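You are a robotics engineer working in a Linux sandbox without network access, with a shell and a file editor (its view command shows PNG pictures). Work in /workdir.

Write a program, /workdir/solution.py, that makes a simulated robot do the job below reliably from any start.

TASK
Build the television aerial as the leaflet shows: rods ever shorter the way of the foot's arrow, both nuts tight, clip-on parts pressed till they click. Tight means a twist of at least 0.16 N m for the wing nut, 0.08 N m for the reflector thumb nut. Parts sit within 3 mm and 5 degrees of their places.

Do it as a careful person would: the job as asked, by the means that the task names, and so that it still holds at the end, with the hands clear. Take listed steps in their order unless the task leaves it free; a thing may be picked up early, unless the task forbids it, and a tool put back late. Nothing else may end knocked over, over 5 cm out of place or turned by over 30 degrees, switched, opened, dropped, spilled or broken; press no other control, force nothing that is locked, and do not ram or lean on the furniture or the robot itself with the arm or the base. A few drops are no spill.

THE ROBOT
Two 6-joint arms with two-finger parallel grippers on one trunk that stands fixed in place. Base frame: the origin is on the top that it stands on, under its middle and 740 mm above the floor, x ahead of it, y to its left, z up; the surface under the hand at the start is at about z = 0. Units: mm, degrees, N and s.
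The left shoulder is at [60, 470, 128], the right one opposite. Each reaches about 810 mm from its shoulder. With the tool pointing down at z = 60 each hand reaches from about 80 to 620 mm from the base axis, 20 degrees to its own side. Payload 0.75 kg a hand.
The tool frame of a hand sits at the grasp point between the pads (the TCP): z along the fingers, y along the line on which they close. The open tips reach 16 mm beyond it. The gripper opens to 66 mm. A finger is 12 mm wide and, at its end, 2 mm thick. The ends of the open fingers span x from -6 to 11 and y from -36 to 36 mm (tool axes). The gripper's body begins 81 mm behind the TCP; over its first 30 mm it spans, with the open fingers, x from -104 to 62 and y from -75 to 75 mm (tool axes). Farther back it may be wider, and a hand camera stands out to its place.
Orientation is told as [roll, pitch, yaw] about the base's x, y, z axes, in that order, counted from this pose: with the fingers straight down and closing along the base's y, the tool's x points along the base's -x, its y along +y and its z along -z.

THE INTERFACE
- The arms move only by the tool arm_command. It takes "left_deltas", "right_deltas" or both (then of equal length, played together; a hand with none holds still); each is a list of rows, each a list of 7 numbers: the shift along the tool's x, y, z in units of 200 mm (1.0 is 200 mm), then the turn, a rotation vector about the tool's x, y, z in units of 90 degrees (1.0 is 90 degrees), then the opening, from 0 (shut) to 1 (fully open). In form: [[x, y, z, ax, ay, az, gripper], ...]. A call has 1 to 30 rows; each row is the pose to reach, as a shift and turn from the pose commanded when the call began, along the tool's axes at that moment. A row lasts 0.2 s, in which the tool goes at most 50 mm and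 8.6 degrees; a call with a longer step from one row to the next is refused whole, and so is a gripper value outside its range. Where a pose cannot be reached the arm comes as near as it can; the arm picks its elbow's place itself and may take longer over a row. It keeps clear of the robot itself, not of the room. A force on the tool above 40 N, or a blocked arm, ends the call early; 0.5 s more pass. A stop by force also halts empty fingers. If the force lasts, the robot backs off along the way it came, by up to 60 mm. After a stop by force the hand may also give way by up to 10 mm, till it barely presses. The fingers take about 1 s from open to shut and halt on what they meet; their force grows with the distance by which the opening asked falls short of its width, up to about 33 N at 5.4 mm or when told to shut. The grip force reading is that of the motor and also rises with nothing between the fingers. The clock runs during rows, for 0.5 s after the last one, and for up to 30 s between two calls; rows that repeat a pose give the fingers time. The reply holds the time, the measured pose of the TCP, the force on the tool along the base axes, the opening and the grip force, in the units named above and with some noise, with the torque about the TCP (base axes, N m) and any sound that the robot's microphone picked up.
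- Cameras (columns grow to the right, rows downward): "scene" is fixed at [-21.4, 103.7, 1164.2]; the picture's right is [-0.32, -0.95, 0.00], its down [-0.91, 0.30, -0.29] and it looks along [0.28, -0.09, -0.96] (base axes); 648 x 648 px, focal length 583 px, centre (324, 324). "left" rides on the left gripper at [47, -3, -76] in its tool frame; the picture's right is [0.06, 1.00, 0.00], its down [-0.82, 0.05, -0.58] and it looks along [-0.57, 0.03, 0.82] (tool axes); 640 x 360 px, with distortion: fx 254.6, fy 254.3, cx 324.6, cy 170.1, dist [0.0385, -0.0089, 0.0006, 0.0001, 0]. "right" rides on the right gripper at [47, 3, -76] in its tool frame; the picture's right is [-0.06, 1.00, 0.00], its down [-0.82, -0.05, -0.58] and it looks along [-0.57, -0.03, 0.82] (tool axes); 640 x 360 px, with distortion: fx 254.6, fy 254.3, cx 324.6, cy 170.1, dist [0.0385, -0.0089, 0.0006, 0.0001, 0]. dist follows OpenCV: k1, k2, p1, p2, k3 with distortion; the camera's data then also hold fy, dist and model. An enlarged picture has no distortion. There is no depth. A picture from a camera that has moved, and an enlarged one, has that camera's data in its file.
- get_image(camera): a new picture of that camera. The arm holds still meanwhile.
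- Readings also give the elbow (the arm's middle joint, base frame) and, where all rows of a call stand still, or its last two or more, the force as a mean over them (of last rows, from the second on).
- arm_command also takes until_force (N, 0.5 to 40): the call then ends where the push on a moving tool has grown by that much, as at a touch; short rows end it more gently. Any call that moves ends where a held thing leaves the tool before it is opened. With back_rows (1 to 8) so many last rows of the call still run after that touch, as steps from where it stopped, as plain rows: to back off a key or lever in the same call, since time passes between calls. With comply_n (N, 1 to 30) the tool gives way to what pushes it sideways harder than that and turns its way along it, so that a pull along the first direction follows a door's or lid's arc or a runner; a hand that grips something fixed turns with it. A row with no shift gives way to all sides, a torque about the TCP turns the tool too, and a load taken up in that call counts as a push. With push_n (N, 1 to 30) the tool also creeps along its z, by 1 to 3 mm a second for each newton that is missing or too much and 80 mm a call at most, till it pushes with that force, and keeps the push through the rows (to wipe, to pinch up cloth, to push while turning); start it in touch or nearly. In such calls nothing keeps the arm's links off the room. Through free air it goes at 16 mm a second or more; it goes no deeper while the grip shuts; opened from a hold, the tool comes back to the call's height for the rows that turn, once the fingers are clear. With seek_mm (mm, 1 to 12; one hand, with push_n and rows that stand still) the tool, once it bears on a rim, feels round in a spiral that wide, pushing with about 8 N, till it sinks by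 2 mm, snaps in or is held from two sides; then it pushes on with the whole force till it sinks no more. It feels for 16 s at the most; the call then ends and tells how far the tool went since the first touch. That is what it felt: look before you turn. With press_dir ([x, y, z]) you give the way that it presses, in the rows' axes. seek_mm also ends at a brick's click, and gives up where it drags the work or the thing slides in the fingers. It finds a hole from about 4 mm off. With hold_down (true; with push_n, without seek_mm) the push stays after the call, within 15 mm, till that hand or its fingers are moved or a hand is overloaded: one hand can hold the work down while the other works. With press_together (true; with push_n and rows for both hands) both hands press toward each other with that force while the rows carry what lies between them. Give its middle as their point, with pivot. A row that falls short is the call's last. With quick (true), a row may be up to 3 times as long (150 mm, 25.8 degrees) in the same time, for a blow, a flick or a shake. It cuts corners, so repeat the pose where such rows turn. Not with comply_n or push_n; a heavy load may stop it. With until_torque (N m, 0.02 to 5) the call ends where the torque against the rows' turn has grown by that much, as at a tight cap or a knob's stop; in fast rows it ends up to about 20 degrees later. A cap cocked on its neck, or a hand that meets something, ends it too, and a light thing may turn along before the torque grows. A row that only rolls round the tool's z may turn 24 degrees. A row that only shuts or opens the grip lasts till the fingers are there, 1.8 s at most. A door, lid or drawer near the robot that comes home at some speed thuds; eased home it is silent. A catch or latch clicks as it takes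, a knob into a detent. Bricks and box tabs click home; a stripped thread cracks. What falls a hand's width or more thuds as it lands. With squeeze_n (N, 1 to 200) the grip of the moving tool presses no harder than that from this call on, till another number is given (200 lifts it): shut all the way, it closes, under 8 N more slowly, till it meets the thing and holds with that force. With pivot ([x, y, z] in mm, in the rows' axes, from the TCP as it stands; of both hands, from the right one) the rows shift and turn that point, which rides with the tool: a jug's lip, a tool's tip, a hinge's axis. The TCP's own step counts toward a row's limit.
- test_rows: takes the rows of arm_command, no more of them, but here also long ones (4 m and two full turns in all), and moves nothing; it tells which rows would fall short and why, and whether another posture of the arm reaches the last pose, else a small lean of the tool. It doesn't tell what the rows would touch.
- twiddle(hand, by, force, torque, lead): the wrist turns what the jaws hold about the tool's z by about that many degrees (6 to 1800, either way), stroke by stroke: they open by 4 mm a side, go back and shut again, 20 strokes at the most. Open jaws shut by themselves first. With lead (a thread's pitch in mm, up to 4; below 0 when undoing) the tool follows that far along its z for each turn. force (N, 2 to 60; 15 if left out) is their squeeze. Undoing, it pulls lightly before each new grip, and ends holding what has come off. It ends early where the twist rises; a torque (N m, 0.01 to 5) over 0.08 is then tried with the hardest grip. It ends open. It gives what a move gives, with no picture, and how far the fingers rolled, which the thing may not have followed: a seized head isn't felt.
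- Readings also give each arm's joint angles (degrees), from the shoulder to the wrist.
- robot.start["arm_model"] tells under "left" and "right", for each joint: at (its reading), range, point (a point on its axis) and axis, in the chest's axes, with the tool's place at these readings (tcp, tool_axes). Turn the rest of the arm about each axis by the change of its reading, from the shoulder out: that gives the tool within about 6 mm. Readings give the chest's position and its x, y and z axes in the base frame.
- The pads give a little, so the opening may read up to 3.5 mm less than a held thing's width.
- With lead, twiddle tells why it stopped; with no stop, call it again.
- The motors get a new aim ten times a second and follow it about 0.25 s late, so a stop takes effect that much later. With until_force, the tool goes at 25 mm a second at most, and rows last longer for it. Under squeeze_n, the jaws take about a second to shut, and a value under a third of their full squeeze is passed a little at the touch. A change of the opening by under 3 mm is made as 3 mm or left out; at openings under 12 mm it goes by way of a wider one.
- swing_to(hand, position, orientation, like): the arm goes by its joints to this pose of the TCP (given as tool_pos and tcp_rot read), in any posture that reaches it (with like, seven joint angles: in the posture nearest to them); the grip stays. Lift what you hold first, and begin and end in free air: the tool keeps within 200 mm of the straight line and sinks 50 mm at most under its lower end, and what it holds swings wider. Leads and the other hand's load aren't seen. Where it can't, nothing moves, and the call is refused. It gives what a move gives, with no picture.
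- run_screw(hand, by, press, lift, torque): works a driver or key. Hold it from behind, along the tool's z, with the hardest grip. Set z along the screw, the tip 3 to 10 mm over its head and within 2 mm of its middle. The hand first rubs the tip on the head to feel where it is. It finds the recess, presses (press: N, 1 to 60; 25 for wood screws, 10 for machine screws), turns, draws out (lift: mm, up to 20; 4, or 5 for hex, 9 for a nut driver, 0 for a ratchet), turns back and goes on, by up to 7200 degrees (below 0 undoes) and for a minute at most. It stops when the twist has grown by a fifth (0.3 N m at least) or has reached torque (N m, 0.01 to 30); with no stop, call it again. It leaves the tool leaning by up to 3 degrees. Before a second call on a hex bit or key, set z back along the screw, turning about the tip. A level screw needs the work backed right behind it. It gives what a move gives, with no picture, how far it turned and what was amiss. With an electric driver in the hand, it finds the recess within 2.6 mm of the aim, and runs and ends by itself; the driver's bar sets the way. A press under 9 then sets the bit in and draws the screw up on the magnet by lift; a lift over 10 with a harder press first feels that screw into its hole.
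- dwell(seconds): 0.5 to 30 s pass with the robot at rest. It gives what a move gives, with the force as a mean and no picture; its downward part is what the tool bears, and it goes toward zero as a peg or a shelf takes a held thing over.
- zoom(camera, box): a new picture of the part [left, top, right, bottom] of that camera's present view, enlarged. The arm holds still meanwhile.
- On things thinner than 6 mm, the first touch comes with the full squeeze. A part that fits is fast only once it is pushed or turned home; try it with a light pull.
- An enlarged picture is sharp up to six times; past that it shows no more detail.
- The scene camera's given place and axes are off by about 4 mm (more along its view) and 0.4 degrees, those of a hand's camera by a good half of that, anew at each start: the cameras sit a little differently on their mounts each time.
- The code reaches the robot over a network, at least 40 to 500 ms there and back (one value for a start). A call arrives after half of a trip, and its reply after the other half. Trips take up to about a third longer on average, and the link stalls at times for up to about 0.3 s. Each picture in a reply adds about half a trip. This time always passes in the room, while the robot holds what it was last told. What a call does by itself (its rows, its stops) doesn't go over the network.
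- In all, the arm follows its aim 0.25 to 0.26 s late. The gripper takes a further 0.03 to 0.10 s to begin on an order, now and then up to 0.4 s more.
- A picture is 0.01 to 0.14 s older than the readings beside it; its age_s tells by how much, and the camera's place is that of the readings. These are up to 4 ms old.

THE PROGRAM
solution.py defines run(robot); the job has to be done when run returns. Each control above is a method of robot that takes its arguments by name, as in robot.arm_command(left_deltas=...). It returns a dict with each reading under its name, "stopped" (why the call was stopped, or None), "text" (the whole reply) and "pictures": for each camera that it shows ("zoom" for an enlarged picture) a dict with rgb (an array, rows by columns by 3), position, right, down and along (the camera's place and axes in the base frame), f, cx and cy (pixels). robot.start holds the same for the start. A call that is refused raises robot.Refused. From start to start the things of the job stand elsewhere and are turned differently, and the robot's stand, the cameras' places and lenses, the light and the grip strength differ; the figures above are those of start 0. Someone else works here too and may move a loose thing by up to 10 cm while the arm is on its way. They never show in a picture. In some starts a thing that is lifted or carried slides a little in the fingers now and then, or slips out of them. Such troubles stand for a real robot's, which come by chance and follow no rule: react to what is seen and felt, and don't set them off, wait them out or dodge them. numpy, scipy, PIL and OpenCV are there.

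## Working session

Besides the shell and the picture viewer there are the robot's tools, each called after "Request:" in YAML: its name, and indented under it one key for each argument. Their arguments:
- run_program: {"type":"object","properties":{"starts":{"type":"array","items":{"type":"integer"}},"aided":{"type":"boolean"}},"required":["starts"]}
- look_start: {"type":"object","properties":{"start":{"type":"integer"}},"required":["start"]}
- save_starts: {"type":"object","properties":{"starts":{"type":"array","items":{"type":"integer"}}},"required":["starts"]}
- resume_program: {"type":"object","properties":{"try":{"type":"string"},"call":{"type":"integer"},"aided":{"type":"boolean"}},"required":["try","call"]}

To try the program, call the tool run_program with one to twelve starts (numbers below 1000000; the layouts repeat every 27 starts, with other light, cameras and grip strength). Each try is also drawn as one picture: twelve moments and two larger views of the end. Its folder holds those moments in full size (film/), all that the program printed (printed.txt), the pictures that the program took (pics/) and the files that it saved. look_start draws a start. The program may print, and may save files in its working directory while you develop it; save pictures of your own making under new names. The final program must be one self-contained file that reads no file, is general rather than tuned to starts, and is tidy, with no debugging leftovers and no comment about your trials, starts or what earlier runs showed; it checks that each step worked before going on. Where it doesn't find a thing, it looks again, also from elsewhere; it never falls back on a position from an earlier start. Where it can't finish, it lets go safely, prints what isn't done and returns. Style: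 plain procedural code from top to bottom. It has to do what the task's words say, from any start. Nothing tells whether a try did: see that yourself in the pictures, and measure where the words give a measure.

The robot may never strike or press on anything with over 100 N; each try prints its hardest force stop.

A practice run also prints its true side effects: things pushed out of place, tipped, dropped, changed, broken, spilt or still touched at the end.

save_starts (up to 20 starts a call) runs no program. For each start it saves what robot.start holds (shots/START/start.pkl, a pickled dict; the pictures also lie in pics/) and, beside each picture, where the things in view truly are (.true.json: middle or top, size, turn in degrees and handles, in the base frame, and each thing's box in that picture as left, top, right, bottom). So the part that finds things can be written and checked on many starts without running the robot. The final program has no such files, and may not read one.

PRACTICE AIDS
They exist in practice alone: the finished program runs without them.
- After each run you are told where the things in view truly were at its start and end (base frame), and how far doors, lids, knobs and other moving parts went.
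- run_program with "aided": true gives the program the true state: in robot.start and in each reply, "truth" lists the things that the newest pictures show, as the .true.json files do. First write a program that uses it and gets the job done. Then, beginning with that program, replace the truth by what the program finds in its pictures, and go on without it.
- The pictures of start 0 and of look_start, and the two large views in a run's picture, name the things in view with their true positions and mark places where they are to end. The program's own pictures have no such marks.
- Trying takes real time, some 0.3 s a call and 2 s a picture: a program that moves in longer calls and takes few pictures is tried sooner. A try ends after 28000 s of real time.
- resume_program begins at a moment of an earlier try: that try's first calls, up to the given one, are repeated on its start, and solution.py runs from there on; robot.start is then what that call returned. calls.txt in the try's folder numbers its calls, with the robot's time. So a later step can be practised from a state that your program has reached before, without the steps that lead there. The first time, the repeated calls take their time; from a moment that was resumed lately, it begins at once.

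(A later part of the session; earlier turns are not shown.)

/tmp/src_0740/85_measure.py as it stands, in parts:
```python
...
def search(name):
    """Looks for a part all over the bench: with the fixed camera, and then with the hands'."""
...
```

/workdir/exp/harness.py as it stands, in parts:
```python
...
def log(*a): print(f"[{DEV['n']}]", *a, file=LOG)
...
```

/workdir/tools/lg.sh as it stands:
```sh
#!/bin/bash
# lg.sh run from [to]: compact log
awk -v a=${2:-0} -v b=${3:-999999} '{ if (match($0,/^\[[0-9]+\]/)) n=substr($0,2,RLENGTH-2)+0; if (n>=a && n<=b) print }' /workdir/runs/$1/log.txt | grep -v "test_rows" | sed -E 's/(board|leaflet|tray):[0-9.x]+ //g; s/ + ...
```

```bash
cd /workdir; for a in "4 1280 1320" "5 1425 1470" "3 1520 1580" "10 1085 1130" "15 1460 1500" "15 100 180"; do set -- $a; echo "== $a"; W=260 tools/lg.sh 041_start$1 $2 $3 | grep -v "settle\|press F\|offset\|grip \[" | head -24; done
```

```text
== 4 1280 1320
[1280] > let_go right 26
[1286] observe left d[-0.02 -0.27 0.41]/0.1 right d[-0.59 -0.34 0.82]/0.4 foot:0.77x602 boom:0.86x1390 mast:0.67x332 orange:0.78x917 yellow:0.77x1438 blue:0.68x1101 clamp:0.89x469 white:0.70x359 wing nut:0.84x565 red:1.00x9 green:0.81x1752 moved [-0.18 -0.76 0
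[1286] observe left d[ 0.1 -0. -0.01]/0.0 right d[ 0.07 0.02 -0. ]/0.0 foot:0.77x602 boom:0.86x1391 mast:0.67x331 orange:0.78x917 yellow:0.77x1438 blue:0.69x1101 clamp:0.89x468 white:0.70x359 wing nut:0.84x565 red:1.00x10 green:0.81x1752 moved [ 0.06 -0.01 0.0
[1286] SEAT green False [ 0.67 -0.01 -0.33] [ 0.06 -0.6 -0.01] 0.81
[1286] checkpoint green
[1286] > do_step blue 0
[1287] > inspect blue
[1294] observe right d[ 0.72 1.82 -0.07]/0.7 blue:0.55x1500 white:0.68x1000 moved [ 0.34 0.34 -1.04]/0.9
[1294] recognise blue {'score': 0.87, 'edges': 0.5, 'colour': 0.73, 'shown': 1.0, 'seen': 570.0} off [ 5.8 174.3]
[1294] < inspect False
[1294] > inspect blue
[1299] observe right d[-1.96 0.45 -0.14]/0.2 white:0.65x528 blue:0.40x1500 moved [-0.69 -0.87 -0.74]/3.6
[1299] recognise blue {'score': 0.86, 'edges': 0.51, 'colour': 0.7, 'shown': 1.0, 'seen': 594.0} off [ 6.9 173.9]
[1299] < inspect False
[1299] > search blue
[1317] NOWHERE go_and_look right
== 5 1425 1470
[1427] observe left d[-0.49 0.61 -0.15]/0.1 right d[-0.11 1.19 0.03]/0.1 foot:0.73x1004 boom:0.93x1753 mast:0.84x563 red:0.92x507 orange:0.90x1378 yellow:0.92x1792 blue:0.79x897 clamp:0.89x492 wing nut:0.86x584 moved [-0.33 0.4 -0.29]/0.2
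[1427] observe left d[-0.04 -0.06 0.01]/0.0 right d[-0.03 -0.03 0.01]/0.0 foot:0.73x1004 boom:0.93x1753 mast:0.84x559 red:0.92x507 orange:0.90x1378 yellow:0.92x1792 blue:0.77x836 clamp:0.89x492 wing nut:0.86x584 moved [-0.02 -0.03 -0.01]/0.1
[1427] SEAT yellow False [ 0.23 0.01 -0.43] [-0.12 -0.15 -0.03] 0.92
[1427] checkpoint yellow
[1427] > do_step green 0
[1428] > inspect green
[1439] observe right d[ 0.15 0.12 -0.38]/0.2 foot:0.84x353 white:0.70x1367 green:0.72x1500 moved [-1.57 -0.65 -0.18]/0.7
[1439] recognise green {'score': 0.82, 'edges': 0.47, 'colour': 0.71, 'shown': 1.0, 'seen': 713.0} off [1.6 2.1]
[1439] < inspect False
[1439] > search green
[1455] NOWHERE go_and_look right
[1464] NOWHERE go_and_look right
== 3 1520 1580
[1520] > let_go right 26
[1522] > inspect green
[1530] observe left d[-0.81 1.27 1.27]/0.2 foot:0.84x1215 boom:0.96x181 orange:0.92x258 green:0.75x1500 blue:0.84x1489 clamp:0.92x166 wing nut:0.95x148 mast:0.77x409 yellow:0.69x787 white:0.62x136 moved [-0.46 0.86 -0.11]/0.2
[1530] recognise green {'score': 1.1, 'edges': 0.76, 'colour': 0.69, 'shown': 1.0, 'seen': 682.0} off [1.2 0.9]
[1530] observe left d[ 0.12 -0.2 0.06]/0.0 foot:0.84x1215 boom:0.96x181 orange:0.92x258 green:0.74x1500 blue:0.84x1489 clamp:0.92x166 wing nut:0.95x148 mast:0.76x409 yellow:0.70x788 white:0.68x136 moved [ 0.24 -0.37 -0.29]/0.8
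[1530] < inspect True
[1530] > inspect red
[1537] observe right d[ 0.23 0.63 -0. ]/0.1 foot:0.86x21 orange:0.83x816 red:0.76x1500 moved [-0.51 0.28 1.2 ]/0.6
[1537] recognise red {'score': 0.94, 'edges': 0.63, 'colour': 0.61, 'shown': 0.98, 'seen': 725.0} off [11.4 73. ]
[1537] observe right d[-0.19 0.12 0.2 ]/0.0 foot:0.86x21 orange:0.83x817 red:0.76x1500 moved [-0.16 -0.55 -0.34]/4.8
[1537] < inspect True
[1537] > plan red True
[1539] < plan leg(right w14/26 at [ 400. -331. 21.] lean 34 up 0.9 out 40 q36 -> right w14/26 at [110. 195. 12.] lean 30 up 1.0 out 40 q14 last False)
[1539] > pick_up red right w14/26 at [ 400. -331. 21.] lean 34 up 0.9 out 40 q36
[1544] observe right d[ 0.41 1.29 -1.19]/0.4 red:0.44x1493 moved [ 0. 15.27 4.1 ]/4.3
[1544] < pick_up TROUBLE the red does not lie as it did
[1544] < do_step TROUBLE the red does not lie as it did
[1544] FAILED red the red does not lie as it did
[1544] checkpoint fail4
[1544] > do_step red 3
[1544] > take_stock
[1557] AERIAL moved [1.6 0.1] 0.34
[1557] > inspect red
[1562] observe right d[ 0.14 0.8 -0.2 ]/0.2 foot:0.86x388 orange:0.83x1000 red:0.54x1500 moved [ 4.07 -2.83 3.46]/3.5
== 10 1085 1130
[1086] observe left d[-0.33 -0.47 -0. ]/0.2 right d[-0.48 -0.53 -0.17]/0.1 foot:0.72x476 dipole:0.82x1541 lid:0.98x348 boom:0.94x842 mast:0.81x378 balun:0.72x140 wing nut:0.87x451 thumb nut:0.95x177 cap:0.85x185 clamp:0.90x439 reflector:0.91x867 
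[1086] > press left dipole
[1087] ! arm_command {'stops so far': '1, the hardest at 47 N'}
[1088] ! arm_command {'stops so far': '1, the hardest at 47 N'}
[1089] ! arm_command {'stops so far': '1, the hardest at 47 N'}
[1090] ! arm_command {'heard': 'snap', 'stops so far': '1, the hardest at 47 N'}
[1091] ! arm_command {'stops so far': '1, the hardest at 47 N'}
[1091] > let_go left 50
[1092] ! arm_command {'stops so far': '1, the hardest at 47 N'}
[1093] ! arm_command {'stops so far': '1, the hardest at 47 N'}
[1097] observe left d[ 0.34 -0.32 0.34]/0.0 right d[0.03 0.1 0.05]/0.1 foot:0.76x592 dipole:0.79x1738 lid:0.97x342 boom:0.95x892 mast:0.74x394 balun:0.66x145 wing nut:0.83x559 thumb nut:0.86x377 cap:0.87x189 clamp:0.85x461 reflector:0.82x1178 moved [-0.06 -0.5
[1097] observe left d[ 0.02 -0. -0.01]/0.0 right d[ 0.02 0. -0.01]/0.0 foot:0.76x592 dipole:0.79x1738 lid:0.97x340 boom:0.95x892 mast:0.74x394 balun:0.67x146 wing nut:0.83x559 thumb nut:0.86x377 cap:0.86x187 clamp:0.85x461 reflector:0.82x1178 moved [ 0.04 -0.0
[1097] SEAT dipole False [ 0.46 -0.07 -0.26] [ 0.19 -0.67 0.04] 0.79
[1097] checkpoint dipole
[1097] > do_step balun 0
[1098] > inspect balun
[1099] ! swing_to {'stops so far': '1, the hardest at 47 N'}
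[1100] ! arm_command {'stops so far': '1, the hardest at 47 N'}
[1101] ! arm_command {'stops so far': '1, the hardest at 47 N'}
[1103] observe left d[1.98 0.07 0.53]/0.5 foot:0.74x445 dipole:0.81x133 lid:1.00x71 boom:0.75x125 mast:0.54x52 orange:1.00x116 yellow:1.00x36 green:0.56x16 blue:0.82x38 balun:0.75x1000 wing nut:0.63x30 thumb nut:0.69x54 reflector:0.75x378 moved [1.02 0.06 0.73
[1103] recognise balun {'score': 0.9, 'edges': 0.68, 'colour': 0.44, 'shown': 1.0, 'seen': 689.0} off [1.5 0.5]
[1103] < inspect False
[1103] > search balun
[1104] ! swing_to {'stops so far': '1, the hardest at 47 N'}
== 15 1460 1500
[1472] twist 0.20 0.08 0.20 0.09 0.19 0.05 0.21 0.09 0.24 0.08 0.16 0.08 0.18 0.12 pad [365.5 203.1 143.9]
[1472] > let_go left 23
[1474] < turn_nut 0.18
[1478] observe left d[-0.42 -0.55 0.47]/0.2 right d[-0.2 -0.54 -0.41]/0.1 foot:0.78x775 reflector:0.91x1578 boom:0.97x1019 mast:0.92x202 orange:0.99x423 green:0.97x109 white:0.99x261 balun:0.90x500 clamp:0.98x230 wing nut:0.65x275 cap:0.87x157 thumb nut:0.87x6
[1478] observe left d[-0.06 -0.07 0.03]/0.0 right d[-0.08 -0.09 0.02]/0.0 foot:0.79x775 reflector:0.91x1578 boom:0.97x1019 mast:0.92x202 orange:0.99x423 green:0.97x108 white:0.99x261 balun:0.90x500 clamp:0.98x230 wing nut:0.65x275 cap:0.86x157 thumb nut:0.87x6
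[1478] SEAT thumb nut False [ 0.05 -0.07 -0.25] [-0.24 0.06 -0. ] 0.87
[1478] checkpoint thumb nut
[1478] > do_step dipole 0
[1478] > search dipole
[1496] NOWHERE go_and_look right
== 15 100 180
[101] AERIAL moved [1.7 1.1] 0.37
[102] > inspect mast
[109] observe left d[0.97 1.47 3.37]/0.6 foot:0.86x168 dipole:0.65x603 reflector:0.81x456 lid:0.97x798 boom:0.92x454 mast:0.90x1419 moved [ 0.44 -0.48 -0.32]/0.1
[109] < inspect True
[113] > put_aside dipole ('mast',)
[113] > inspect dipole
[119] observe left d[ 0.03 -0.31 0.79]/0.2 foot:1.00x189 dipole:0.69x2000 reflector:0.93x802 lid:0.97x934 boom:0.95x845 mast:0.67x686 balun:0.87x1541 moved [-1.15 1.84 -0.22]/1.3
[119] recognise dipole {'score': 0.97, 'edges': 0.55, 'colour': 0.84, 'shown': 0.92, 'seen': 1500.0} off [2.9 2.6]
[119] observe left d[ 0.09 0.23 -0.11]/0.1 foot:1.00x192 dipole:0.69x2000 reflector:0.93x803 lid:0.97x943 boom:0.95x848 mast:0.68x692 balun:0.87x1668 moved [ 0.35 -0.36 -0.54]/1.6
[119] < inspect True
[119] > plan dipole False
[120] < plan leg(left w44/56 at [361. 353. 20.] lean 1 up 1.0 out 40 q44 -> left w44/56 at [140. -15. 12.] lean 0 up 1.0 out 40 q35 last True)
[120] > pick_up dipole left w44/56 at [361. 353. 20.] lean 1 up 1.0 out 40 q44
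[126] observe left d[ 1.46 -0.41 0.21]/0.1 foot:0.80x500 dipole:0.70x2000 lid:1.00x1110 boom:0.95x295 mast:0.77x895 balun:0.89x2000 cap:0.93x198 moved [ 0.31 -0.48 -0.11]/0.9
[133] observe left d[-0.49 0.02 0.48]/0.3 foot:0.83x500 dipole:0.74x883 lid:1.00x174 boom:0.94x217 mast:0.74x357 balun:0.88x420 cap:0.97x88 
[133] > put_down left left w44/56 at [140. -15. 12.] lean 0 up 1.0 out 40 q36
[137] > let_go left 56
[139] > inspect dipole
[149] observe right d[-0.52 -0.33 -0.77]/0.5 foot:0.84x107 dipole:0.69x1950 lid:0.96x120 boom:0.95x880 mast:0.90x93 balun:0.73x41 moved [ 0.15 -1.49 -0.16]/0.6
[149] recognise dipole {'score': 0.78, 'edges': 0.5, 'colour': 0.56, 'shown': 1.0, 'seen': 1500.0} off [1.7 0.9]
[149] < inspect False
[149] > search dipole
[163] NOWHERE go_and_look right
```

```bash
cd /workdir; python - <<'E'
import cv2,numpy as np
fs=['runs/041_start4/o1294.jpg','runs/041_start5/o1439.jpg']
ims=[cv2.imread(f) for f in fs]
cv2.imwrite('/tmp/a.jpg',np.vstack(ims))
print([i.shape for i in ims])
E
ls runs/041_start4/pics | sed -n 1,5p; ls runs/041_start4/pics | grep "^129"
```

```text
[(716, 1280, 3), (716, 1280, 3)]
000_left.json
000_left.png
000_right.json
000_right.png
000_scene.json
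1291_zoom.json
1291_zoom.png
1295_zoom.json
1295_zoom.png
1299_zoom.json
1299_zoom.png
129_zoom.json
129_zoom.png
```

View /tmp/a.jpg

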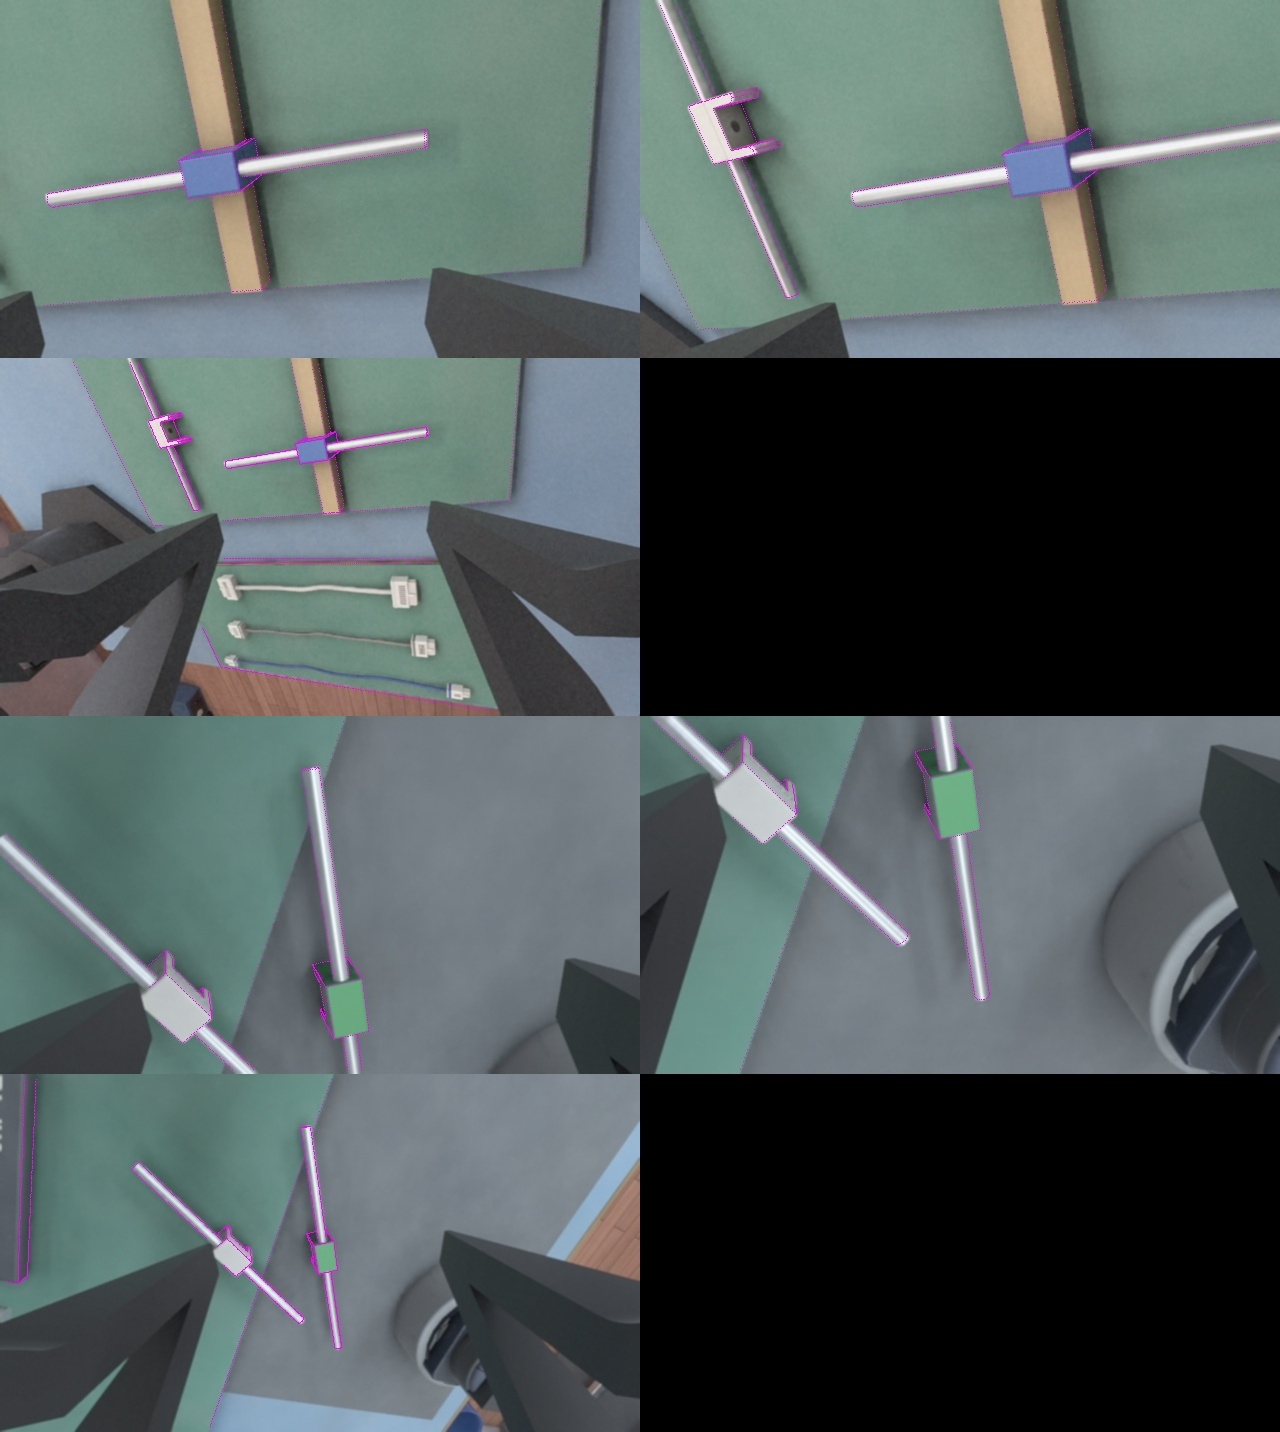

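```bash
cd /workdir; cat src/30_vision.py; df -h /workdir /tmp | cat; du -sh runs; grep -h "recognise" runs/041_*/log.txt | awk '{print $3}' | sort | uniq -c
```

```text
# ---------------------------------------------------------------- seeing: fit the edges of known shapes to pictures
# A body is a dict with a pose "T" and a "shape"; a camera is a dict with a pose "T".

def camera_pose(picture):
    axes = np.column_stack([picture["right"], picture["down"], picture["along"]])
    return pose(picture["position"], Rotation.from_matrix(axes).as_matrix())


def make_view(picture, camera):
    image = cv2.GaussianBlur(np.asarray(picture["rgb"], np.float32), (0, 0), 0.8)
    slope = np.linalg.norm(image[::3, 2::3][:, :-1] - image[::3, :-2:3][:, :-1], axis=2) / 2
    grain = np.median(slope / (image[::3, 2::3][:, :-1].mean(2) + 30))
    return {"camera": camera, "f": picture["f"], "centre": np.array([picture["cx"], picture["cy"]]) - 0.5,
            "image": image, "size": np.array(image.shape[1::-1]), "faint": max(0.008, 2.0 * grain)}


def project(view, points):
    """Pixels of points that are given in the camera's frame."""
    return view["centre"] + view["f"] * points[..., :2] / np.maximum(points[..., 2:], 1e-3)


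def hidden(points, eye, body, grow):
    """Which of the points (room frame) the body hides from the eye."""
    back = inv(body["T"])
    points, eye, shape = apply(back, points), apply(back, eye), body["shape"]
    rays = points - eye
    share = np.clip((shape["centre"] - eye) @ rays.T / np.sum(rays * rays, 1), 0, 1)
    near = np.linalg.norm(eye + share[:, None] * rays - shape["centre"], axis=1) < shape["radius"] + grow + 1
    out = np.zeros(len(points), bool)
    if near.any():
        normals, offsets = shape["planes"][:, :3].astype(np.float32), (shape["planes"][:, 3] + grow).astype(np.float32)
        start = points[near].astype(np.float32) @ normals.T - offsets
        fall = start - (normals @ eye.astype(np.float32) - offsets)
        cross = start / np.where(np.abs(fall) < 1e-6, np.float32(1e-6), fall)
        enter = np.maximum.reduceat(np.where(fall >= 0, cross, np.float32(0)), shape["first"], axis=1)
        leave = np.minimum.reduceat(np.where(fall < 0, cross, np.float32(1)), shape["first"], axis=1)
        out[near] = np.any(np.minimum(leave, 1) > np.maximum(enter, 0), axis=1)
    return out


def blind(view):
    """The parts of the robot that hide things in the view; some of them ride with the camera."""
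    return [dict(body, T=view["camera"]["T"] @ body["T"]) if "rides" in body else body for body in view.get("blind", ())]


def outline(view, body, others=(), most=300, border=4):
    """The body's visible edge samples: their indices, pixels, normals in the picture and depths."""
    shape = body["shape"]
    M = inv(view["camera"]["T"]) @ body["T"]
    eye = inv(M)[:3, 3]
    rays = eye - shape["points"]
    fa, fb = np.einsum("ij,ij->i", rays, shape["na"]) > 0, np.einsum("ij,ij->i", rays, shape["nb"]) > 0
    index = np.flatnonzero(np.where(shape["smooth"], fa != fb, fa | fb))
    local = apply(M, shape["points"][index])
    pixels = project(view, local)
    tangents = project(view, local + 0.1 * shape["along"][index] @ M[:3, :3].T) - pixels
    length = np.linalg.norm(tangents, axis=1)
    keep = (local[:, 2] > 20) & np.all((pixels > border) & (pixels < view["size"] - 1 - border), 1)
    keep = np.flatnonzero(keep & (length * local[:, 2] > 0.025 * view["f"]))
    keep = keep[::1 + len(keep) // (2 * most)]
    points, eye = apply(body["T"], shape["points"][index[keep]]), view["camera"]["T"][:3, 3]
    free = ~hidden(points, eye, body, -0.06)
    for other in [*others, *blind(view)]:
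        if other is not body and free.any():
            free[free] = ~hidden(points[free], eye, other, other.get("halo", -0.3))
    keep = keep[free]
    keep = keep[np.unique(np.linspace(0, len(keep) - 1, min(most, len(keep))).astype(int))]
    normals = tangents[keep, ::-1] * [1, -1] / length[keep, None]
    return index[keep], pixels[keep], normals, local[keep, 2]


def edges_across(view, pixels, normals, reach):
    """The four strongest edges along each normal: their offsets and strengths (0 to 1)."""
    steps = np.arange(-reach - 2, reach + 3, dtype=np.float32)
    aside = np.array([-2.5, 0, 2.5])[None, :, None, None] * (normals[:, ::-1] * [1, -1])[:, None, None, :]
    grid = pixels[:, None, None, :] + aside + steps[None, None, :, None] * normals[:, None, None, :]
    profile = cv2.remap(view["image"], grid.reshape(-1, len(steps), 2).astype(np.float32), None, cv2.INTER_LINEAR,
                        borderMode=cv2.BORDER_REPLICATE).reshape(len(pixels), 3, len(steps), 3).mean(1)
    slope = np.linalg.norm(profile[:, 2:] - profile[:, :-2], axis=2) / 2
    before, here, after = slope[:, :-2], slope[:, 1:-1], slope[:, 2:]
    contrast = np.where((here >= before) & (here > after), here / (profile[:, 2:-2].mean(2) + 30), 0)
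    offsets = steps[2:-2] + (after - before) / np.maximum(2 * (2 * here - before - after), 1e-6)
    best = np.argsort(-contrast, axis=1)[:, :4]
    contrast = np.take_along_axis(contrast, best, 1)
    strength = contrast ** 2 / (contrast ** 2 + (2 * view["faint"]) ** 2)
    return np.take_along_axis(offsets, best, 1), strength * (0.5 + 0.5 * contrast / (contrast[:, :1] + 1e-6))


def edge_maps(view, shrink):
    """For eight directions, how near each pixel of the shrunk picture is to an edge with that normal."""
    if ("edges", shrink) not in view:
        image = cv2.resize(view["image"], None, fx=1 / shrink, fy=1 / shrink, interpolation=cv2.INTER_AREA)
        level = 8 * (cv2.blur(image, (3, 3)).mean(2) + 30)
        gx, gy = cv2.Sobel(image, cv2.CV_32F, 1, 0), cv2.Sobel(image, cv2.CV_32F, 0, 1)
        c, s = (gx * gx - gy * gy).sum(2) / level ** 2, 2 * (gx * gy).sum(2) / level ** 2
        power = np.hypot(c, s) + 1e-9
        strength = power / (power + (2.5 * view["faint"] * shrink ** 0.5) ** 2)
        strength *= power / cv2.dilate(power, np.ones((3, 3)))
        maps = []
        for angle in np.arange(8) * np.pi / 4:
            response = strength * np.maximum((c * float(np.cos(angle)) + s * float(np.sin(angle))) / power, 0) ** 2
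            near = np.maximum(response, 0.8 * cv2.dilate(response, np.ones((3, 3))))
            maps.append(np.maximum(near, 0.45 * cv2.dilate(response, np.ones((5, 5)))))
        view["edges", shrink] = np.array(maps, np.float32)
    return view["edges", shrink]


def slide_scores(maps, layers, pixels, reach, size):
    """The mean of the maps under the pixels, for every shift of up to reach pixels."""
    total = np.zeros((2 * reach + 1, 2 * reach + 1), np.float32)
    width, height = map(int, size)
    for layer, (u, v) in zip(layers.tolist(), np.round(pixels).astype(int).tolist()):
        u0, v0, u1, v1 = max(u - reach, 0), max(v - reach, 0), min(u + reach + 1, width), min(v + reach + 1, height)
        if u1 > u0 and v1 > v0:
            total[v0 - v + reach:v1 - v + reach, u0 - u + reach:u1 - u + reach] += maps[layer][v0:v1, u0:u1]
    return total / max(len(pixels), 1)


def directions(normals):
    return np.round(np.arctan2(normals[:, 1], normals[:, 0]) * 8 / np.pi).astype(int) % 8


def best_shift(view, pixels, normals, reach):
    """The shift of up to reach pixels that lays the samples on edges best."""
    shrink = 2 if reach < 40 else 3 if reach < 90 else 4
    small = int(reach / shrink) + 1
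    maps = edge_maps(view, shrink)
    scores = slide_scores(maps, directions(normals), (pixels + 0.5) / shrink - 0.5, small, maps.shape[:0:-1])
    steps = np.arange(-small, small + 1)
    scores -= 0.06 * np.hypot(*np.meshgrid(steps, steps)) / small
    v, u = np.unravel_index(np.argmax(scores), scores.shape)
    return np.array([steps[u], steps[v]]) * shrink


def cross_matrix(v):
    return np.array([[0, -v[2], v[1]], [v[2], 0, -v[0]], [-v[1], v[0], 0]])


def tie(a, b, mm, degrees, relative=None):
    """What is known beforehand: b stays at its pose relative to a (or to the room) within so much."""
    if relative is None:
        relative = b["T"].copy() if a is None else inv(a["T"]) @ b["T"]
    return a, b, relative, 1 / np.concatenate([np.broadcast_to(mm, 3), np.radians(np.broadcast_to(degrees, 3))])


def solve_poses(matches, ties, free, blur):
    """One Gauss-Newton step on the free poses; edges count by how near they are, on the scale blur."""
    slot = {id(node): slice(6 * i, 6 * i + 6) for i, node in enumerate(free)}
    H, g = 1e-9 * np.eye(6 * len(free)), np.zeros(6 * len(free))

    def add(terms, residual, weight):
        terms = [(slot[id(node)], J) for node, J in terms if id(node) in slot]
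        for rows, J in terms:
            g[rows] += J.T @ (weight * residual)
            for columns, K in terms:
                H[rows, columns] += J.T @ (weight[:, None] * K)

    for m in matches:
        view, body, normals = m["view"], m["body"], m["normals"]
        M = inv(view["camera"]["T"]) @ body["T"]
        local = apply(M, m["points"])
        scale = view["f"] / local[:, 2]
        miss = np.sum(project(view, local) * normals, 1)[:, None] - m["at"]
        sigma = np.hypot(0.6, 0.08 * scale)
        off = miss if m["guide"] is None else m["guide"][:, None] - m["at"]
        odds = m["strength"] * np.exp(-0.5 * (off / np.maximum(sigma, blur * m["reach"])[:, None]) ** 2)
        residual = np.sum(odds * miss, 1) / (odds.sum(1) + 1e-9)
        m.update(guide=None, weight=odds.sum(1) / (odds.sum(1) + 0.15), residual=residual, sigma=sigma)
        G = scale[:, None] * np.column_stack([normals, -np.sum(normals * local[:, :2], 1) / local[:, 2]])
        B = G @ M[:3, :3]
        weight = m["weight"] / (9 * np.maximum(sigma, 0.5 * blur * m["reach"]) ** 2)
        add([(body, np.hstack([B, np.cross(m["points"], B)])), (view["camera"], np.hstack([-G, np.cross(G, local)]))],
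            residual, weight)
        m["terms"] = (B, G, local, weight)
    for a, b, relative, stiffness in ties:
        error = inv(relative if a is None else a["T"] @ relative) @ b["T"]
        back = inv(relative)
        R = back[:3, :3]
        lever = np.block([[R, cross_matrix(back[:3, 3]) @ R], [np.zeros((3, 3)), R]])
        add([(b, np.eye(6)), (a, -lever)], np.concatenate([error[:3, 3], rotvec(error)]), stiffness ** 2)
    step = -np.linalg.solve(H, g)
    for node in free:
        d = step[slot[id(node)]]
        node["T"] = node["T"] @ pose(d[:3], cv2.Rodrigues(d[3:])[0])
    return H


def outlines(views, bodies, others, most, search):
    """Each body's outline in each view, slid by up to search mm onto the edges there; a "group" slides as one."""
    for view in views:
        groups = {}
        for body in bodies:
            line = outline(view, body, others, most)
            if len(line[0]) >= 8:
                groups.setdefault(body.get("group", id(body)), []).append((body, *line))
        for group in groups.values():
            pixels, normals, depths = (np.concatenate([line[k] for line in group]) for k in (2, 3, 4))
            shift = best_shift(view, pixels, normals, search * view["f"] / np.median(depths)) if search else 0
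            for body, index, pixels, normals, _ in group:
                yield view, body, index, pixels + shift, normals


def fit(views, bodies, free, ties, others=(), search=0.0, rounds=(10, 5, 3), most=300):
    """Moves the free bodies and cameras till the bodies' edges lie on the pictures' edges.

    Notes in each body which share of its edges was "matched", out of how many "seen"."""
    others = list(others) + [b for b in bodies if not any(b is o for o in others)]
    for turn, reach in enumerate(rounds):
        matches = []
        for view, body, index, pixels, normals in outlines(views, bodies, others, most, search * (turn == 0)):
            offsets, strength = edges_across(view, pixels, normals, reach)
            guide = np.sum(pixels * normals, 1)
            matches.append({"view": view, "body": body, "points": body["shape"]["points"][index], "index": index,
                            "normals": normals, "at": guide[:, None] + offsets, "strength": strength,
                            "guide": guide, "reach": reach})
        for blur in (0.5, 0.4, 0.3, 0.2):
            information = solve_poses(matches, ties, free, blur)
    for body in bodies:
        weights = np.concatenate([m["weight"] for m in matches if m["body"] is body] + [[]])
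        body["seen"], body["matched"] = len(weights), np.mean(weights > 0.5) if len(weights) else 0.0
    return information, matches

Filesystem      Size  Used Avail Use% Mounted on
/dev/vda        252G  6.5G   75G   8% /
/dev/vda        252G  6.5G   75G   8% /
5.0G	runs
      9 balun
      4 blue
      8 cap
     29 clamp
     12 dipole
      8 green
      8 lid
      5 mast
     14 orange
     13 red
      8 reflector
     25 thumb
      5 white
     38 wing
      6 yellow
```

```bash
cd /workdir; python - <<'E'
import re,glob
for f in sorted(glob.glob('runs/041_*/log.txt')+glob.glob('runs/034_*/log.txt')):
    L=[l for l in open(f) if '!' not in l]
    for i,l in enumerate(L):
        m=re.match(r"\[(\d+)\]\s+recognise (.*?) \{'score': ([-\d.]+), 'edges': ([-\d.]+), 'colour': ([-\d.]+), 'shown': ([\d.]+), 'seen': ([\d.]+)\} off (.*)",l)
        if m and float(m[3])<1.0:
            mm=re.search(re.escape(m[2])+r":([\d.]+)x",L[i-1])
            res=[x for x in L[i:i+4] if '< inspect' in x]
            print(f[5:-8],m[1],m[2],'score',m[3],'e',m[4],'c',m[5],'sh',m[6],'n',m[7],m[8],'matched',mm and mm[1],res[0].split()[-1] if res else '')
E
```

```text
034_start0 728 thumb nut score 0.83 e 0.8 c 0.07 sh 1.0 n 160.0 [3.9 0.4] matched 0.92 True
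034_start0 1001 balun score 0.98 e 0.69 c 0.57 sh 1.0 n 688.0 [0.6 1.2] matched 0.79 True
034_start1 423 wing nut score 0.45 e 0.45 c 0.0 sh 0.0 n 84.0 [4.1 7.8] matched 0.59 False
034_start1 427 wing nut score 0.63 e 0.25 c 0.75 sh 1.0 n 171.0 [ 4.1 17.4] matched 0.44 False
034_start1 432 wing nut score 0.8 e 0.49 c 0.62 sh 1.0 n 241.0 [2.1 1.3] matched 0.50 False
034_start1 484 wing nut score 0.74 e 0.38 c 0.72 sh 1.0 n 280.0 [ 22.6 178.5] matched 0.35 False
034_start1 539 wing nut score 0.63 e 0.36 c 0.53 sh 1.0 n 250.0 [3.4 2.6] matched 0.43 False
034_start1 542 wing nut score 0.66 e 0.43 c 0.45 sh 1.0 n 273.0 [ 19.2 171.7] matched 0.45 False
034_start1 561 wing nut score 0.59 e 0.15 c 0.87 sh 1.0 n 252.0 [ 4.7 16.5] matched 0.13 False
034_start1 604 wing nut score 0.66 e 0.24 c 0.83 sh 1.0 n 212.0 [1.  2.2] matched 0.10 False
034_start1 691 wing nut score 0.55 e 0.11 c 0.89 sh 0.99 n 288.0 [ 16.6 168.6] matched 0.08 False
034_start1 705 wing nut score 0.72 e 0.39 c 0.65 sh 1.0 n 269.0 [2.9 9.7] matched 0.44 False
034_start1 757 wing nut score 0.63 e 0.37 c 0.52 sh 1.0 n 228.0 [24.6 83.5] matched 0.53 False
034_start2 424 reflector score 0.91 e 0.48 c 0.85 sh 0.96 n 1325.0 [1.2 0.3] matched 0.56 True
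034_start2 820 dipole score 0.96 e 0.53 c 0.86 sh 1.0 n 1500.0 [0.9 1.6] matched 0.60 True
034_start5 808 balun score 0.97 e 0.71 c 0.52 sh 1.0 n 616.0 [1.1 1.7] matched 0.86 True
034_start5 857 balun score 0.24 e 0.17 c 0.16 sh 1.0 n 687.0 [1.3 6.6] matched 0.03 False
034_start7 805 balun score 0.95 e 0.66 c 0.59 sh 1.0 n 610.0 [1.1 1.1] matched 0.75 True
041_start10 655 reflector score 0.98 e 0.6 c 0.76 sh 0.83 n 1315.0 [1.1 0.6] matched 0.64 True
041_start10 1103 balun score 0.9 e 0.68 c 0.44 sh 1.0 n 689.0 [1.5 0.5] matched 0.75 False
041_start11 96 mast score 0.98 e 0.61 c 0.74 sh 1.0 n 1157.0 [  1.1 179.9] matched 0.79 True
041_start11 233 mast score 0.99 e 0.59 c 0.81 sh 1.0 n 1197.0 [ 11.2 179.2] matched 0.58 True
041_start11 355 clamp score 0.67 e 0.38 c 0.59 sh 1.0 n 291.0 [  9.3 132.2] matched 0.32 False
041_start11 359 clamp score 0.88 e 0.53 c 0.7 sh 1.0 n 259.0 [1.7 7.4] matched 0.57 False
041_start11 377 clamp score 0.64 e 0.23 c 0.82 sh 0.94 n 317.0 [ 12.1 178.4] matched 0.20 False
041_start11 1672 orange score 0.32 e 0.25 c 0.14 sh 1.0 n 781.0 [6.  7.6] matched 0.16 False
041_start11 1749 orange score 0.25 e 0.17 c 0.15 sh 0.68 n 553.0 [9.9 6.6] matched 0.04 False
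041_start11 2014 orange score 0.27 e 0.21 c 0.13 sh 0.87 n 695.0 [2.6 8.8] matched 0.09 False
041_start11 2094 orange score 0.28 e 0.18 c 0.2 sh 0.68 n 564.0 [ 8.  17.4] matched 0.09 False
041_start11 2263 orange score 0.33 e 0.24 c 0.17 sh 0.68 n 504.0 [ 4.7 19. ] matched 0.11 False
041_start11 2269 orange score 0.27 e 0.21 c 0.11 sh 0.81 n 653.0 [6.6 3.2] matched 0.12 False
041_start12 526 clamp score 0.83 e 0.44 c 0.77 sh 1.0 n 315.0 [  8.3 173.6] matched 0.31 False
041_start12 530 clamp score 0.8 e 0.45 c 0.69 sh 1.0 n 319.0 [ 3.4 95. ] matched 0.43 False
041_start12 573 clamp score 0.65 e 0.25 c 0.79 sh 1.0 n 401.0 [11.2 76.2] matched 0.38 False
041_start12 610 clamp score 0.82 e 0.46 c 0.71 sh 1.0 n 383.0 [1.8 6.4] matched 0.43 False
041_start12 679 clamp score 0.86 e 0.44 c 0.86 sh 1.0 n 208.0 [1.5 1.2] matched 0.60 False
041_start12 684 clamp score 0.81 e 0.41 c 0.81 sh 1.0 n 317.0 [ 6.5 91.4] matched 0.46 False
041_start12 689 clamp score 0.84 e 0.48 c 0.73 sh 1.0 n 200.0 [1.1 4.9] matched 0.49 False
041_start12 725 clamp score 0.75 e 0.34 c 0.8 sh 1.0 n 318.0 [ 5.4 90.4] matched 0.21 False
041_start12 730 clamp score 0.8 e 0.4 c 0.8 sh 1.0 n 317.0 [  9.4 116.9] matched 0.41 False
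041_start12 735 clamp score 0.83 e 0.39 c 0.89 sh 1.0 n 317.0 [ 12.  117.7] matched 0.36 False
041_start12 1716 balun score 0.94 e 0.7 c 0.48 sh 1.0 n 593.0 [0.6 1.6] matched 0.81 True
041_start15 76 dipole score 0.98 e 0.56 c 0.84 sh 0.92 n 1500.0 [0.9 1.8] matched 0.69 True
041_start15 119 dipole score 0.97 e 0.55 c 0.84 sh 0.92 n 1500.0 [2.9 2.6] matched 0.69 True
041_start15 149 dipole score 0.78 e 0.5 c 0.56 sh 1.0 n 1500.0 [1.7 0.9] matched 0.69 False
041_start3 412 reflector score 0.96 e 0.54 c 0.83 sh 0.95 n 1330.0 [0.8 0.6] matched 0.67 True
041_start3 1285 yellow score 0.93 e 0.57 c 0.71 sh 0.96 n 722.0 [0.8 3. ] matched 0.53 True
041_start3 1311 yellow score 0.99 e 0.56 c 0.85 sh 1.0 n 737.0 [0.8 1.3] matched 0.67 True
041_start3 1322 green score 0.93 e 0.52 c 0.83 sh 0.96 n 655.0 [1.2 7.7] matched 0.65 True
041_start3 1376 red score 0.91 e 0.52 c 0.78 sh 0.84 n 819.0 [ 3.8 30.2] matched 0.74 True
041_start3 1407 red score 0.89 e 0.57 c 0.63 sh 0.82 n 702.0 [  9.9 110.5] matched 0.40 False
041_start3 1444 blue score 0.91 e 0.54 c 0.75 sh 1.0 n 646.0 [1.1 0.7] matched 0.61 True
041_start3 1451 red score 0.92 e 0.52 c 0.79 sh 0.9 n 858.0 [  3.2 117.8] matched 0.54 True
041_start3 1456 white score 0.93 e 0.6 c 0.65 sh 0.94 n 572.0 [1.2 0.9] matched 0.76 True
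041_start3 1493 white score 0.97 e 0.59 c 0.76 sh 1.0 n 634.0 [  1.3 179.7] matched 0.71 True
041_start3 1504 green score 0.98 e 0.6 c 0.74 sh 0.96 n 646.0 [4.8 2.2] matched 0.76 True
041_start3 1537 red score 0.94 e 0.63 c 0.61 sh 0.98 n 725.0 [11.4 73. ] matched 0.76 True
041_start3 1562 red score 0.89 e 0.57 c 0.65 sh 1.0 n 783.0 [ 9.  76.3] matched 0.54 False
041_start4 458 reflector score 0.99 e 0.59 c 0.8 sh 0.79 n 1402.0 [0.6 0.7] matched 0.60 True
041_start4 781 dipole score 0.96 e 0.54 c 0.85 sh 1.0 n 1500.0 [0.8 1.5] matched 0.62 True
041_start4 1026 red score 0.92 e 0.54 c 0.75 sh 1.0 n 762.0 [0.1 0.8] matched 0.74 True
041_start4 1055 red score 0.94 e 0.56 c 0.75 sh 1.0 n 754.0 [3.5 3.8] matched 0.61 True
041_start4 1150 yellow score 0.95 e 0.64 c 0.62 sh 1.0 n 660.0 [0.9 0.8] matched 0.75 True
041_start4 1196 green score 0.87 e 0.44 c 0.87 sh 1.0 n 657.0 [1.3 6.5] matched 0.56 False
041_start4 1294 blue score 0.87 e 0.5 c 0.73 sh 1.0 n 570.0 [  5.8 174.3] matched 0.55 False
041_start4 1299 blue score 0.86 e 0.51 c 0.7 sh 1.0 n 594.0 [  6.9 173.9] matched 0.40 False
041_start5 1021 red score 0.97 e 0.55 c 0.85 sh 1.0 n 759.0 [1.8 5.7] matched 0.73 True
041_start5 1078 green score 0.95 e 0.58 c 0.74 sh 0.96 n 357.0 [ 13.1 121.9] matched 0.73 True
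041_start5 1167 orange score 0.95 e 0.62 c 0.67 sh 0.93 n 840.0 [2.5 7. ] matched 0.73 True
041_start5 1206 orange score 0.97 e 0.63 c 0.67 sh 0.97 n 864.0 [2.5 6.3] matched 0.65 True
041_start5 1211 white score 0.98 e 0.56 c 0.85 sh 0.96 n 578.0 [1.3 0.5] matched 0.69 True
041_start5 1246 orange score 0.93 e 0.61 c 0.64 sh 1.0 n 874.0 [1.4 4.4] matched 0.64 True
041_start5 1276 orange score 0.9 e 0.5 c 0.8 sh 1.0 n 767.0 [2.6 2.2] matched 0.63 True
041_start5 1327 yellow score 0.9 e 0.52 c 0.76 sh 1.0 n 852.0 [0.7 0.8] matched 0.75 True
041_start5 1386 yellow score 0.93 e 0.5 c 0.87 sh 1.0 n 718.0 [2.2 1. ] matched 0.62 True
041_start5 1439 green score 0.82 e 0.47 c 0.71 sh 1.0 n 713.0 [1.6 2.1] matched 0.72 False
041_start9 1129 orange score 0.33 e 0.24 c 0.18 sh 0.96 n 754.0 [7.3 7.6] matched 0.09 False
```

```bash
cd /workdir; sed -i 's/grep -v "test_rows"/grep -v "${X:-test_rows}" | grep -v "! [a-z_]* {.stops so far"/' tools/lg.sh; W=220 X=zzz tools/lg.sh 041_start6 150 300 | head -30; echo; W=220 X=zzz tools/lg.sh 041_start13 190 400 | head -30; echo;  W=220 X=zzz tools/lg.sh 041_start8 690 760 | head -40
```

```text
[152] observe left d[ 1.71 -2.19 0.48]/0.4 right d[ 1.84 -0.22 -0.42]/0.4 foot:0.74x783 dipole:0.89x214 reflector:0.94x346 boom:0.92x1385 balun:0.62x133 cap:0.82x158 mast:0.73x1624 
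[152] grip [-0.94 0.01 3.21] [-0.53 -0.62 0.18] width 14.6
[154] settle 2 calls, miss [ 0.66 -0.9 0.71] 0.1 bias [-0. 0.12 0. -0.01 0. -0.05] F [ 0.8 1.1 -2. ]
[155] offset boom [-0.33 -0.1 17.2 ] [-0.09 -0.02 -0.15]
[155] offset boom [-0.33 -0.1 17.2 ] [-0.09 -0.02 -0.15]
[156] offset boom [-0. -0.41 7.02] [-0.19 -0.12 -0.07]
[156] offset boom [-0. -0.41 7.02] [-0.19 -0.12 -0.07]
[157] offset boom [ 0.21 -0.28 1.41] [-0.09 -0.12 0.02]
[161] observe left d[-0.26 -0.06 0.34]/0.1 right d[ 0.8 -0.04 -0.16]/0.2 foot:0.76x689 dipole:0.87x262 reflector:0.99x181 boom:0.91x1444 balun:0.77x763 cap:0.85x158 mast:0.73x852 
[161] grip [-1.13 -0.07 3.43] [-0.21 -0.51 0.17] width 14.6
[161] offset boom [-0.22 0.3 0.61] [-0.01 -0.19 -0.29]
[161] > let_go right 27
[167] observe left d[ 0.63 0.47 -0.14]/0.1 right d[-0.24 0.14 0.32]/0.1 foot:0.77x957 dipole:0.87x428 reflector:0.98x500 lid:0.50x16 boom:0.95x1504 balun:0.83x500 cap:0.85x158 mast:0.85x1492 moved [ 0.24 0.64 -0.41]/0.5
[167] observe left d[-0. 0.04 -0.01]/0.0 right d[ 0.02 0.04 -0.02]/0.0 foot:0.77x958 dipole:0.85x433 reflector:0.98x500 lid:0.53x15 boom:0.95x1505 balun:0.82x500 cap:0.85x158 mast:0.85x1492 moved [ 0.02 0.03 -0.01]/0.0
[167] SEAT boom False [-0.26 0.03 -0.21] [ 0.25 -0.08 -0.02] 0.95
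[167] checkpoint boom
[167] > do_step clamp 0
[167] > inspect clamp
[172] observe right d[ 0.21 0.62 -0.44]/0.0 foot:0.54x241 red:1.00x183 orange:0.89x266 green:0.97x449 blue:0.71x17 white:1.00x29 clamp:0.85x640 thumb nut:0.92x160 wing nut:0.80x288 moved [-0.04 -0.18 0.24]/2.5
[172] recognise clamp {'score': 1.24, 'edges': 0.84, 'colour': 0.79, 'shown': 1.0, 'seen': 320.0} off [0.1 2.6]
[172] observe right d[-0.02 0.02 -0.01]/0.0 foot:0.54x242 red:1.00x183 orange:0.88x266 green:0.96x449 blue:0.65x17 white:1.00x29 clamp:0.85x640 thumb nut:0.92x160 wing nut:0.80x288 moved [ 0.06 -0.1 0.2 ]/0.1
[172] < inspect True
[173] > plan clamp True
[174] < plan leg(right w22/34 at [ 256. -318. 16.] lean 0 up 1.0 out 40 q26 -> right w22/34 at [363. -65. 132.] lean 0 up 1.0 out 1 q37 last True)
[174] > pick_up clamp right w22/34 at [ 256. -318. 16.] lean 0 up 1.0 out 40 q26
[181] observe right d[-0.17 -0.69 -0.14]/0.1 foot:0.81x500 red:1.00x10 orange:0.83x280 green:0.86x134 white:0.92x486 clamp:0.94x498 moved [-0.04 -0.44 -0.27]/0.1
[183] settle 1 calls, miss [-0.96 0.54 -0.01] 0.2 bias [ 0.01 0.06 0.01 -0.02 -0.01 -0. ] F [-0.6 1.1 -0.8]
[184] settle 1 calls, miss [ 0.43 -0.33 -0.5 ] 0.0 bias [ 0.01 0.06 0.01 -0.02 -0.01 -0. ] F [-1.1 -0.8 -0.6]
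[188] observe right d[-0.41 0.14 0.9 ]/0.4 foot:0.75x307 orange:0.96x511 green:0.93x69 white:0.91x417 clamp:0.96x404 
[188] grip [-0.35 -0.05 0.92] [ 0.08 -0.14 0.01] width 21.4

[193] observe right d[0.3 0.15 0.32]/0.1 green:0.87x500 blue:0.84x500 red:0.84x808 white:0.91x500 clamp:1.00x240 
[193] grip [ 0.4 -0.05 1.88] [-0.54 1.61 0.01] width 21.5
[201] > lower_into_place right 0 4.0
[205] observe left d[1.38 0.96 1.36]/0.5 right d[-0.13 2.21 -1.75]/0.3 foot:0.84x821 boom:0.92x1579 orange:0.88x956 yellow:0.88x475 green:0.67x500 blue:0.71x101 thumb nut:0.83x144 mast:0.79x787 red:0.64x119 white:0.80x55
[205] grip [ 0.27 -0.09 2. ] [-0.28 0.94 0.09] width 21.5
[209] settle 4 calls, miss [-0.15 0.11 1.29] 0.2 bias [-0.06 -0.01 0.1 -0.03 -0.09 -0.11] F [5.4 6.5 2. ]
[210] offset clamp [-0.41 -0.19 6.93] [ 0.16 0.25 -0.06]
[210] offset clamp [-0.41 -0.19 6.93] [ 0.16 0.25 -0.06]
[211] offset clamp [-0.5 -0.14 0.01] [-0.12 0.14 -0.11]
[215] observe left d[-0.48 -0.3 0.53]/0.1 right d[-0.46 -0.62 0.36]/0.2 foot:0.84x808 boom:0.93x1287 orange:0.82x625 yellow:0.86x496 green:0.71x500 blue:0.74x117 thumb nut:0.79x157 mast:0.81x860 red:0.58x123 white:0.83x5
[215] grip [ 0.14 -0.07 2.27] [-0.55 0.86 0.21] width 21.5
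[215] offset clamp [-0.45 -0.3 -0.03] [ 0.14 0.09 -0.23]
[215] > let_go right 34
[221] observe left d[ 0.77 0.24 -0.32]/0.1 right d[ 0.77 0.85 -0.89]/0.3 foot:0.89x983 boom:0.92x1503 orange:0.89x1041 yellow:0.85x500 green:0.64x556 blue:0.65x119 thumb nut:0.81x153 mast:0.81x1082 red:0.81x269 white:0.8
[221] observe left d[0. 0.08 0.08]/0.0 right d[0.04 0.06 0.01]/0.0 foot:0.89x983 boom:0.92x1503 orange:0.89x1041 yellow:0.85x500 green:0.63x556 blue:0.77x117 thumb nut:0.81x153 mast:0.83x1104 red:0.81x269 white:0.83x951 
[221] SEAT clamp False [-0.25 -0.28 -0.03] [-0.03 -0.18 -0.1 ] 0.92
[221] checkpoint clamp
[221] > do_step wing nut 0
[221] > inspect wing nut
[227] observe right d[ 0.08 -0.46 -0.58]/0.1 orange:1.00x119 yellow:0.78x229 green:0.61x173 wing nut:0.79x574 thumb nut:0.83x132 red:0.35x420 white:0.72x99 moved [-1.18 -0.44 -1.43]/2.7
[227] recognise wing nut {'score': 1.1, 'edges': 0.69, 'colour': 0.82, 'shown': 1.0, 'seen': 289.0} off [2.1 3.2]
[227] observe right d[ 0.02 -0.02 0.03]/0.0 orange:1.00x119 yellow:0.78x229 green:0.61x173 wing nut:0.79x574 thumb nut:0.83x132 red:0.34x420 white:0.74x99 moved [-0.1 0.01 -0.13]/0.6
[227] < inspect True
[228] ! test_rows {'right hand would fall short': "row 12 (row 12: the arm would meet the robot's body; shor
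[229] ! test_rows {'right hand would fall short': "row 12 (row 12: the arm would meet the robot's body; shor
[230] ! test_rows {'right hand would fall short': "row 12 (row 12: the arm would meet the robot's body; shor
[231] ! test_rows {'right hand would fall short': "row 12 (row 12: the arm would meet the robot's body; shor
[232] ! test_rows {'right hand would fall short': "row 11, 12 (row 11: the arm would meet the robot's body; 
[233] ! test_rows {'right hand would fall short': "row 12 (row 12: the arm would meet the robot's body; shor
[234] ! test_rows {'right hand would fall short': "row 11, 12 (row 11: the arm would meet the robot's body; 

[709] < plan leg(right w16.1/28 at [ 198. -461. 11.] lean 32 up -0.0 out 40 q25 -> right w16.1/21 at [196. 6. 16.] lean 30 up 0.0 out 40 q34 last False)
[709] > pick_up thumb nut right w16.1/28 at [ 198. -461. 11.] lean 32 up -0.0 out 40 q25
[713] observe right d[ 0.79 -0.45 -1.8 ]/0.7 thumb nut:0.85x362 moved [ 0.99 0.17 -2.7 ]/0.8
[716] settle 2 calls, miss [-0.1 1.17 -1.51] 0.6 bias [-0.02 -0.06 -0.01 0. -0.04 -0.06] F [ 0.3 0.5 -1.3]
[722] settle 6 calls, miss [ 0.64 2.2 -4.41] 1.0 bias [-0.02 -0.06 -0.01 0. -0.04 -0.06] F [ 3. 3.2 11.9]
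[722] < pick_up TROUBLE the fingers do not get to the thumb nut
[722] < do_step TROUBLE the fingers do not get to the thumb nut
[722] FAILED thumb nut the fingers do not get to the thumb nut
[722] checkpoint fail1
[722] > let_go right 31.0
[724] > do_step thumb nut 1
[724] > take_stock
[737] AERIAL moved [1.8 0.5] 0.33
[737] > inspect thumb nut
[743] observe right d[1.2 1.04 2.38]/0.7 thumb nut:0.86x352 moved [-0.24 -0.85 -0.02]/0.4
[743] recognise thumb nut {'score': 1.21, 'edges': 0.8, 'colour': 0.82, 'shown': 1.0, 'seen': 171.0} off [1. 0.4]
[743] observe right d[-0. -0.01 0. ]/0.0 thumb nut:0.86x352 moved [0.05 0.07 0.19]/0.5
[743] < inspect True
[744] ! test_rows {'right hand would fall short': "row 11, 12 (row 11: the arm would meet the robot's body; 
[745] ! test_rows {'right hand would fall short': "row 11, 12 (row 11: the arm would meet the robot's body; 
[746] ! test_rows {'right hand would fall short': "row 11, 12 (row 11: the arm would meet the robot's body; 
[747] ! test_rows {'right hand would fall short': "row 11, 12 (row 11: the arm would meet the robot's body; 
[748] ! test_rows {'right hand would fall short': "row 11, 12 (row 11: the arm would meet the robot's body; 
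[749] ! test_rows {'right hand would fall short': "row 11, 12 (row 11: the arm would meet the robot's body; 
[750] ! test_rows {'right hand would fall short': "row 11, 12 (row 11: the arm would meet the robot's body; 
[751] ! test_rows {'right hand would fall short': "row 11, 12 (row 11: the arm would meet the robot's body; 
[752] ! test_rows {'right hand would fall short': "row 11, 12 (row 11: the arm would meet the robot's body; 
[753] ! test_rows {'right hand would fall short': "row 11, 12 (row 11: the arm would meet the robot's body; 
[754] ! test_rows {'right hand would fall short': "row 11, 12 (row 11: the arm would meet the robot's body; 
[755] ! test_rows {'right hand would fall short': "row 11, 12 (row 11: the arm would meet the robot's body; 
[756] ! test_rows {'right hand would fall short': "row 11, 12 (row 11: the arm would meet the robot's body; 
[757] ! test_rows {'right hand would fall short': "row 11, 12 (row 11: the arm would meet the robot's body; 
[758] ! test_rows {'right hand would fall short': "row 11, 12 (row 11: the arm would meet the robot's body; 
[759] ! test_rows {'right hand would fall short': "row 11, 12 (row 11: the arm would meet the robot's body; 
[760] ! test_rows {'right hand would fall short': "row 11, 12 (row 11: the arm would meet the robot's body; 
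```

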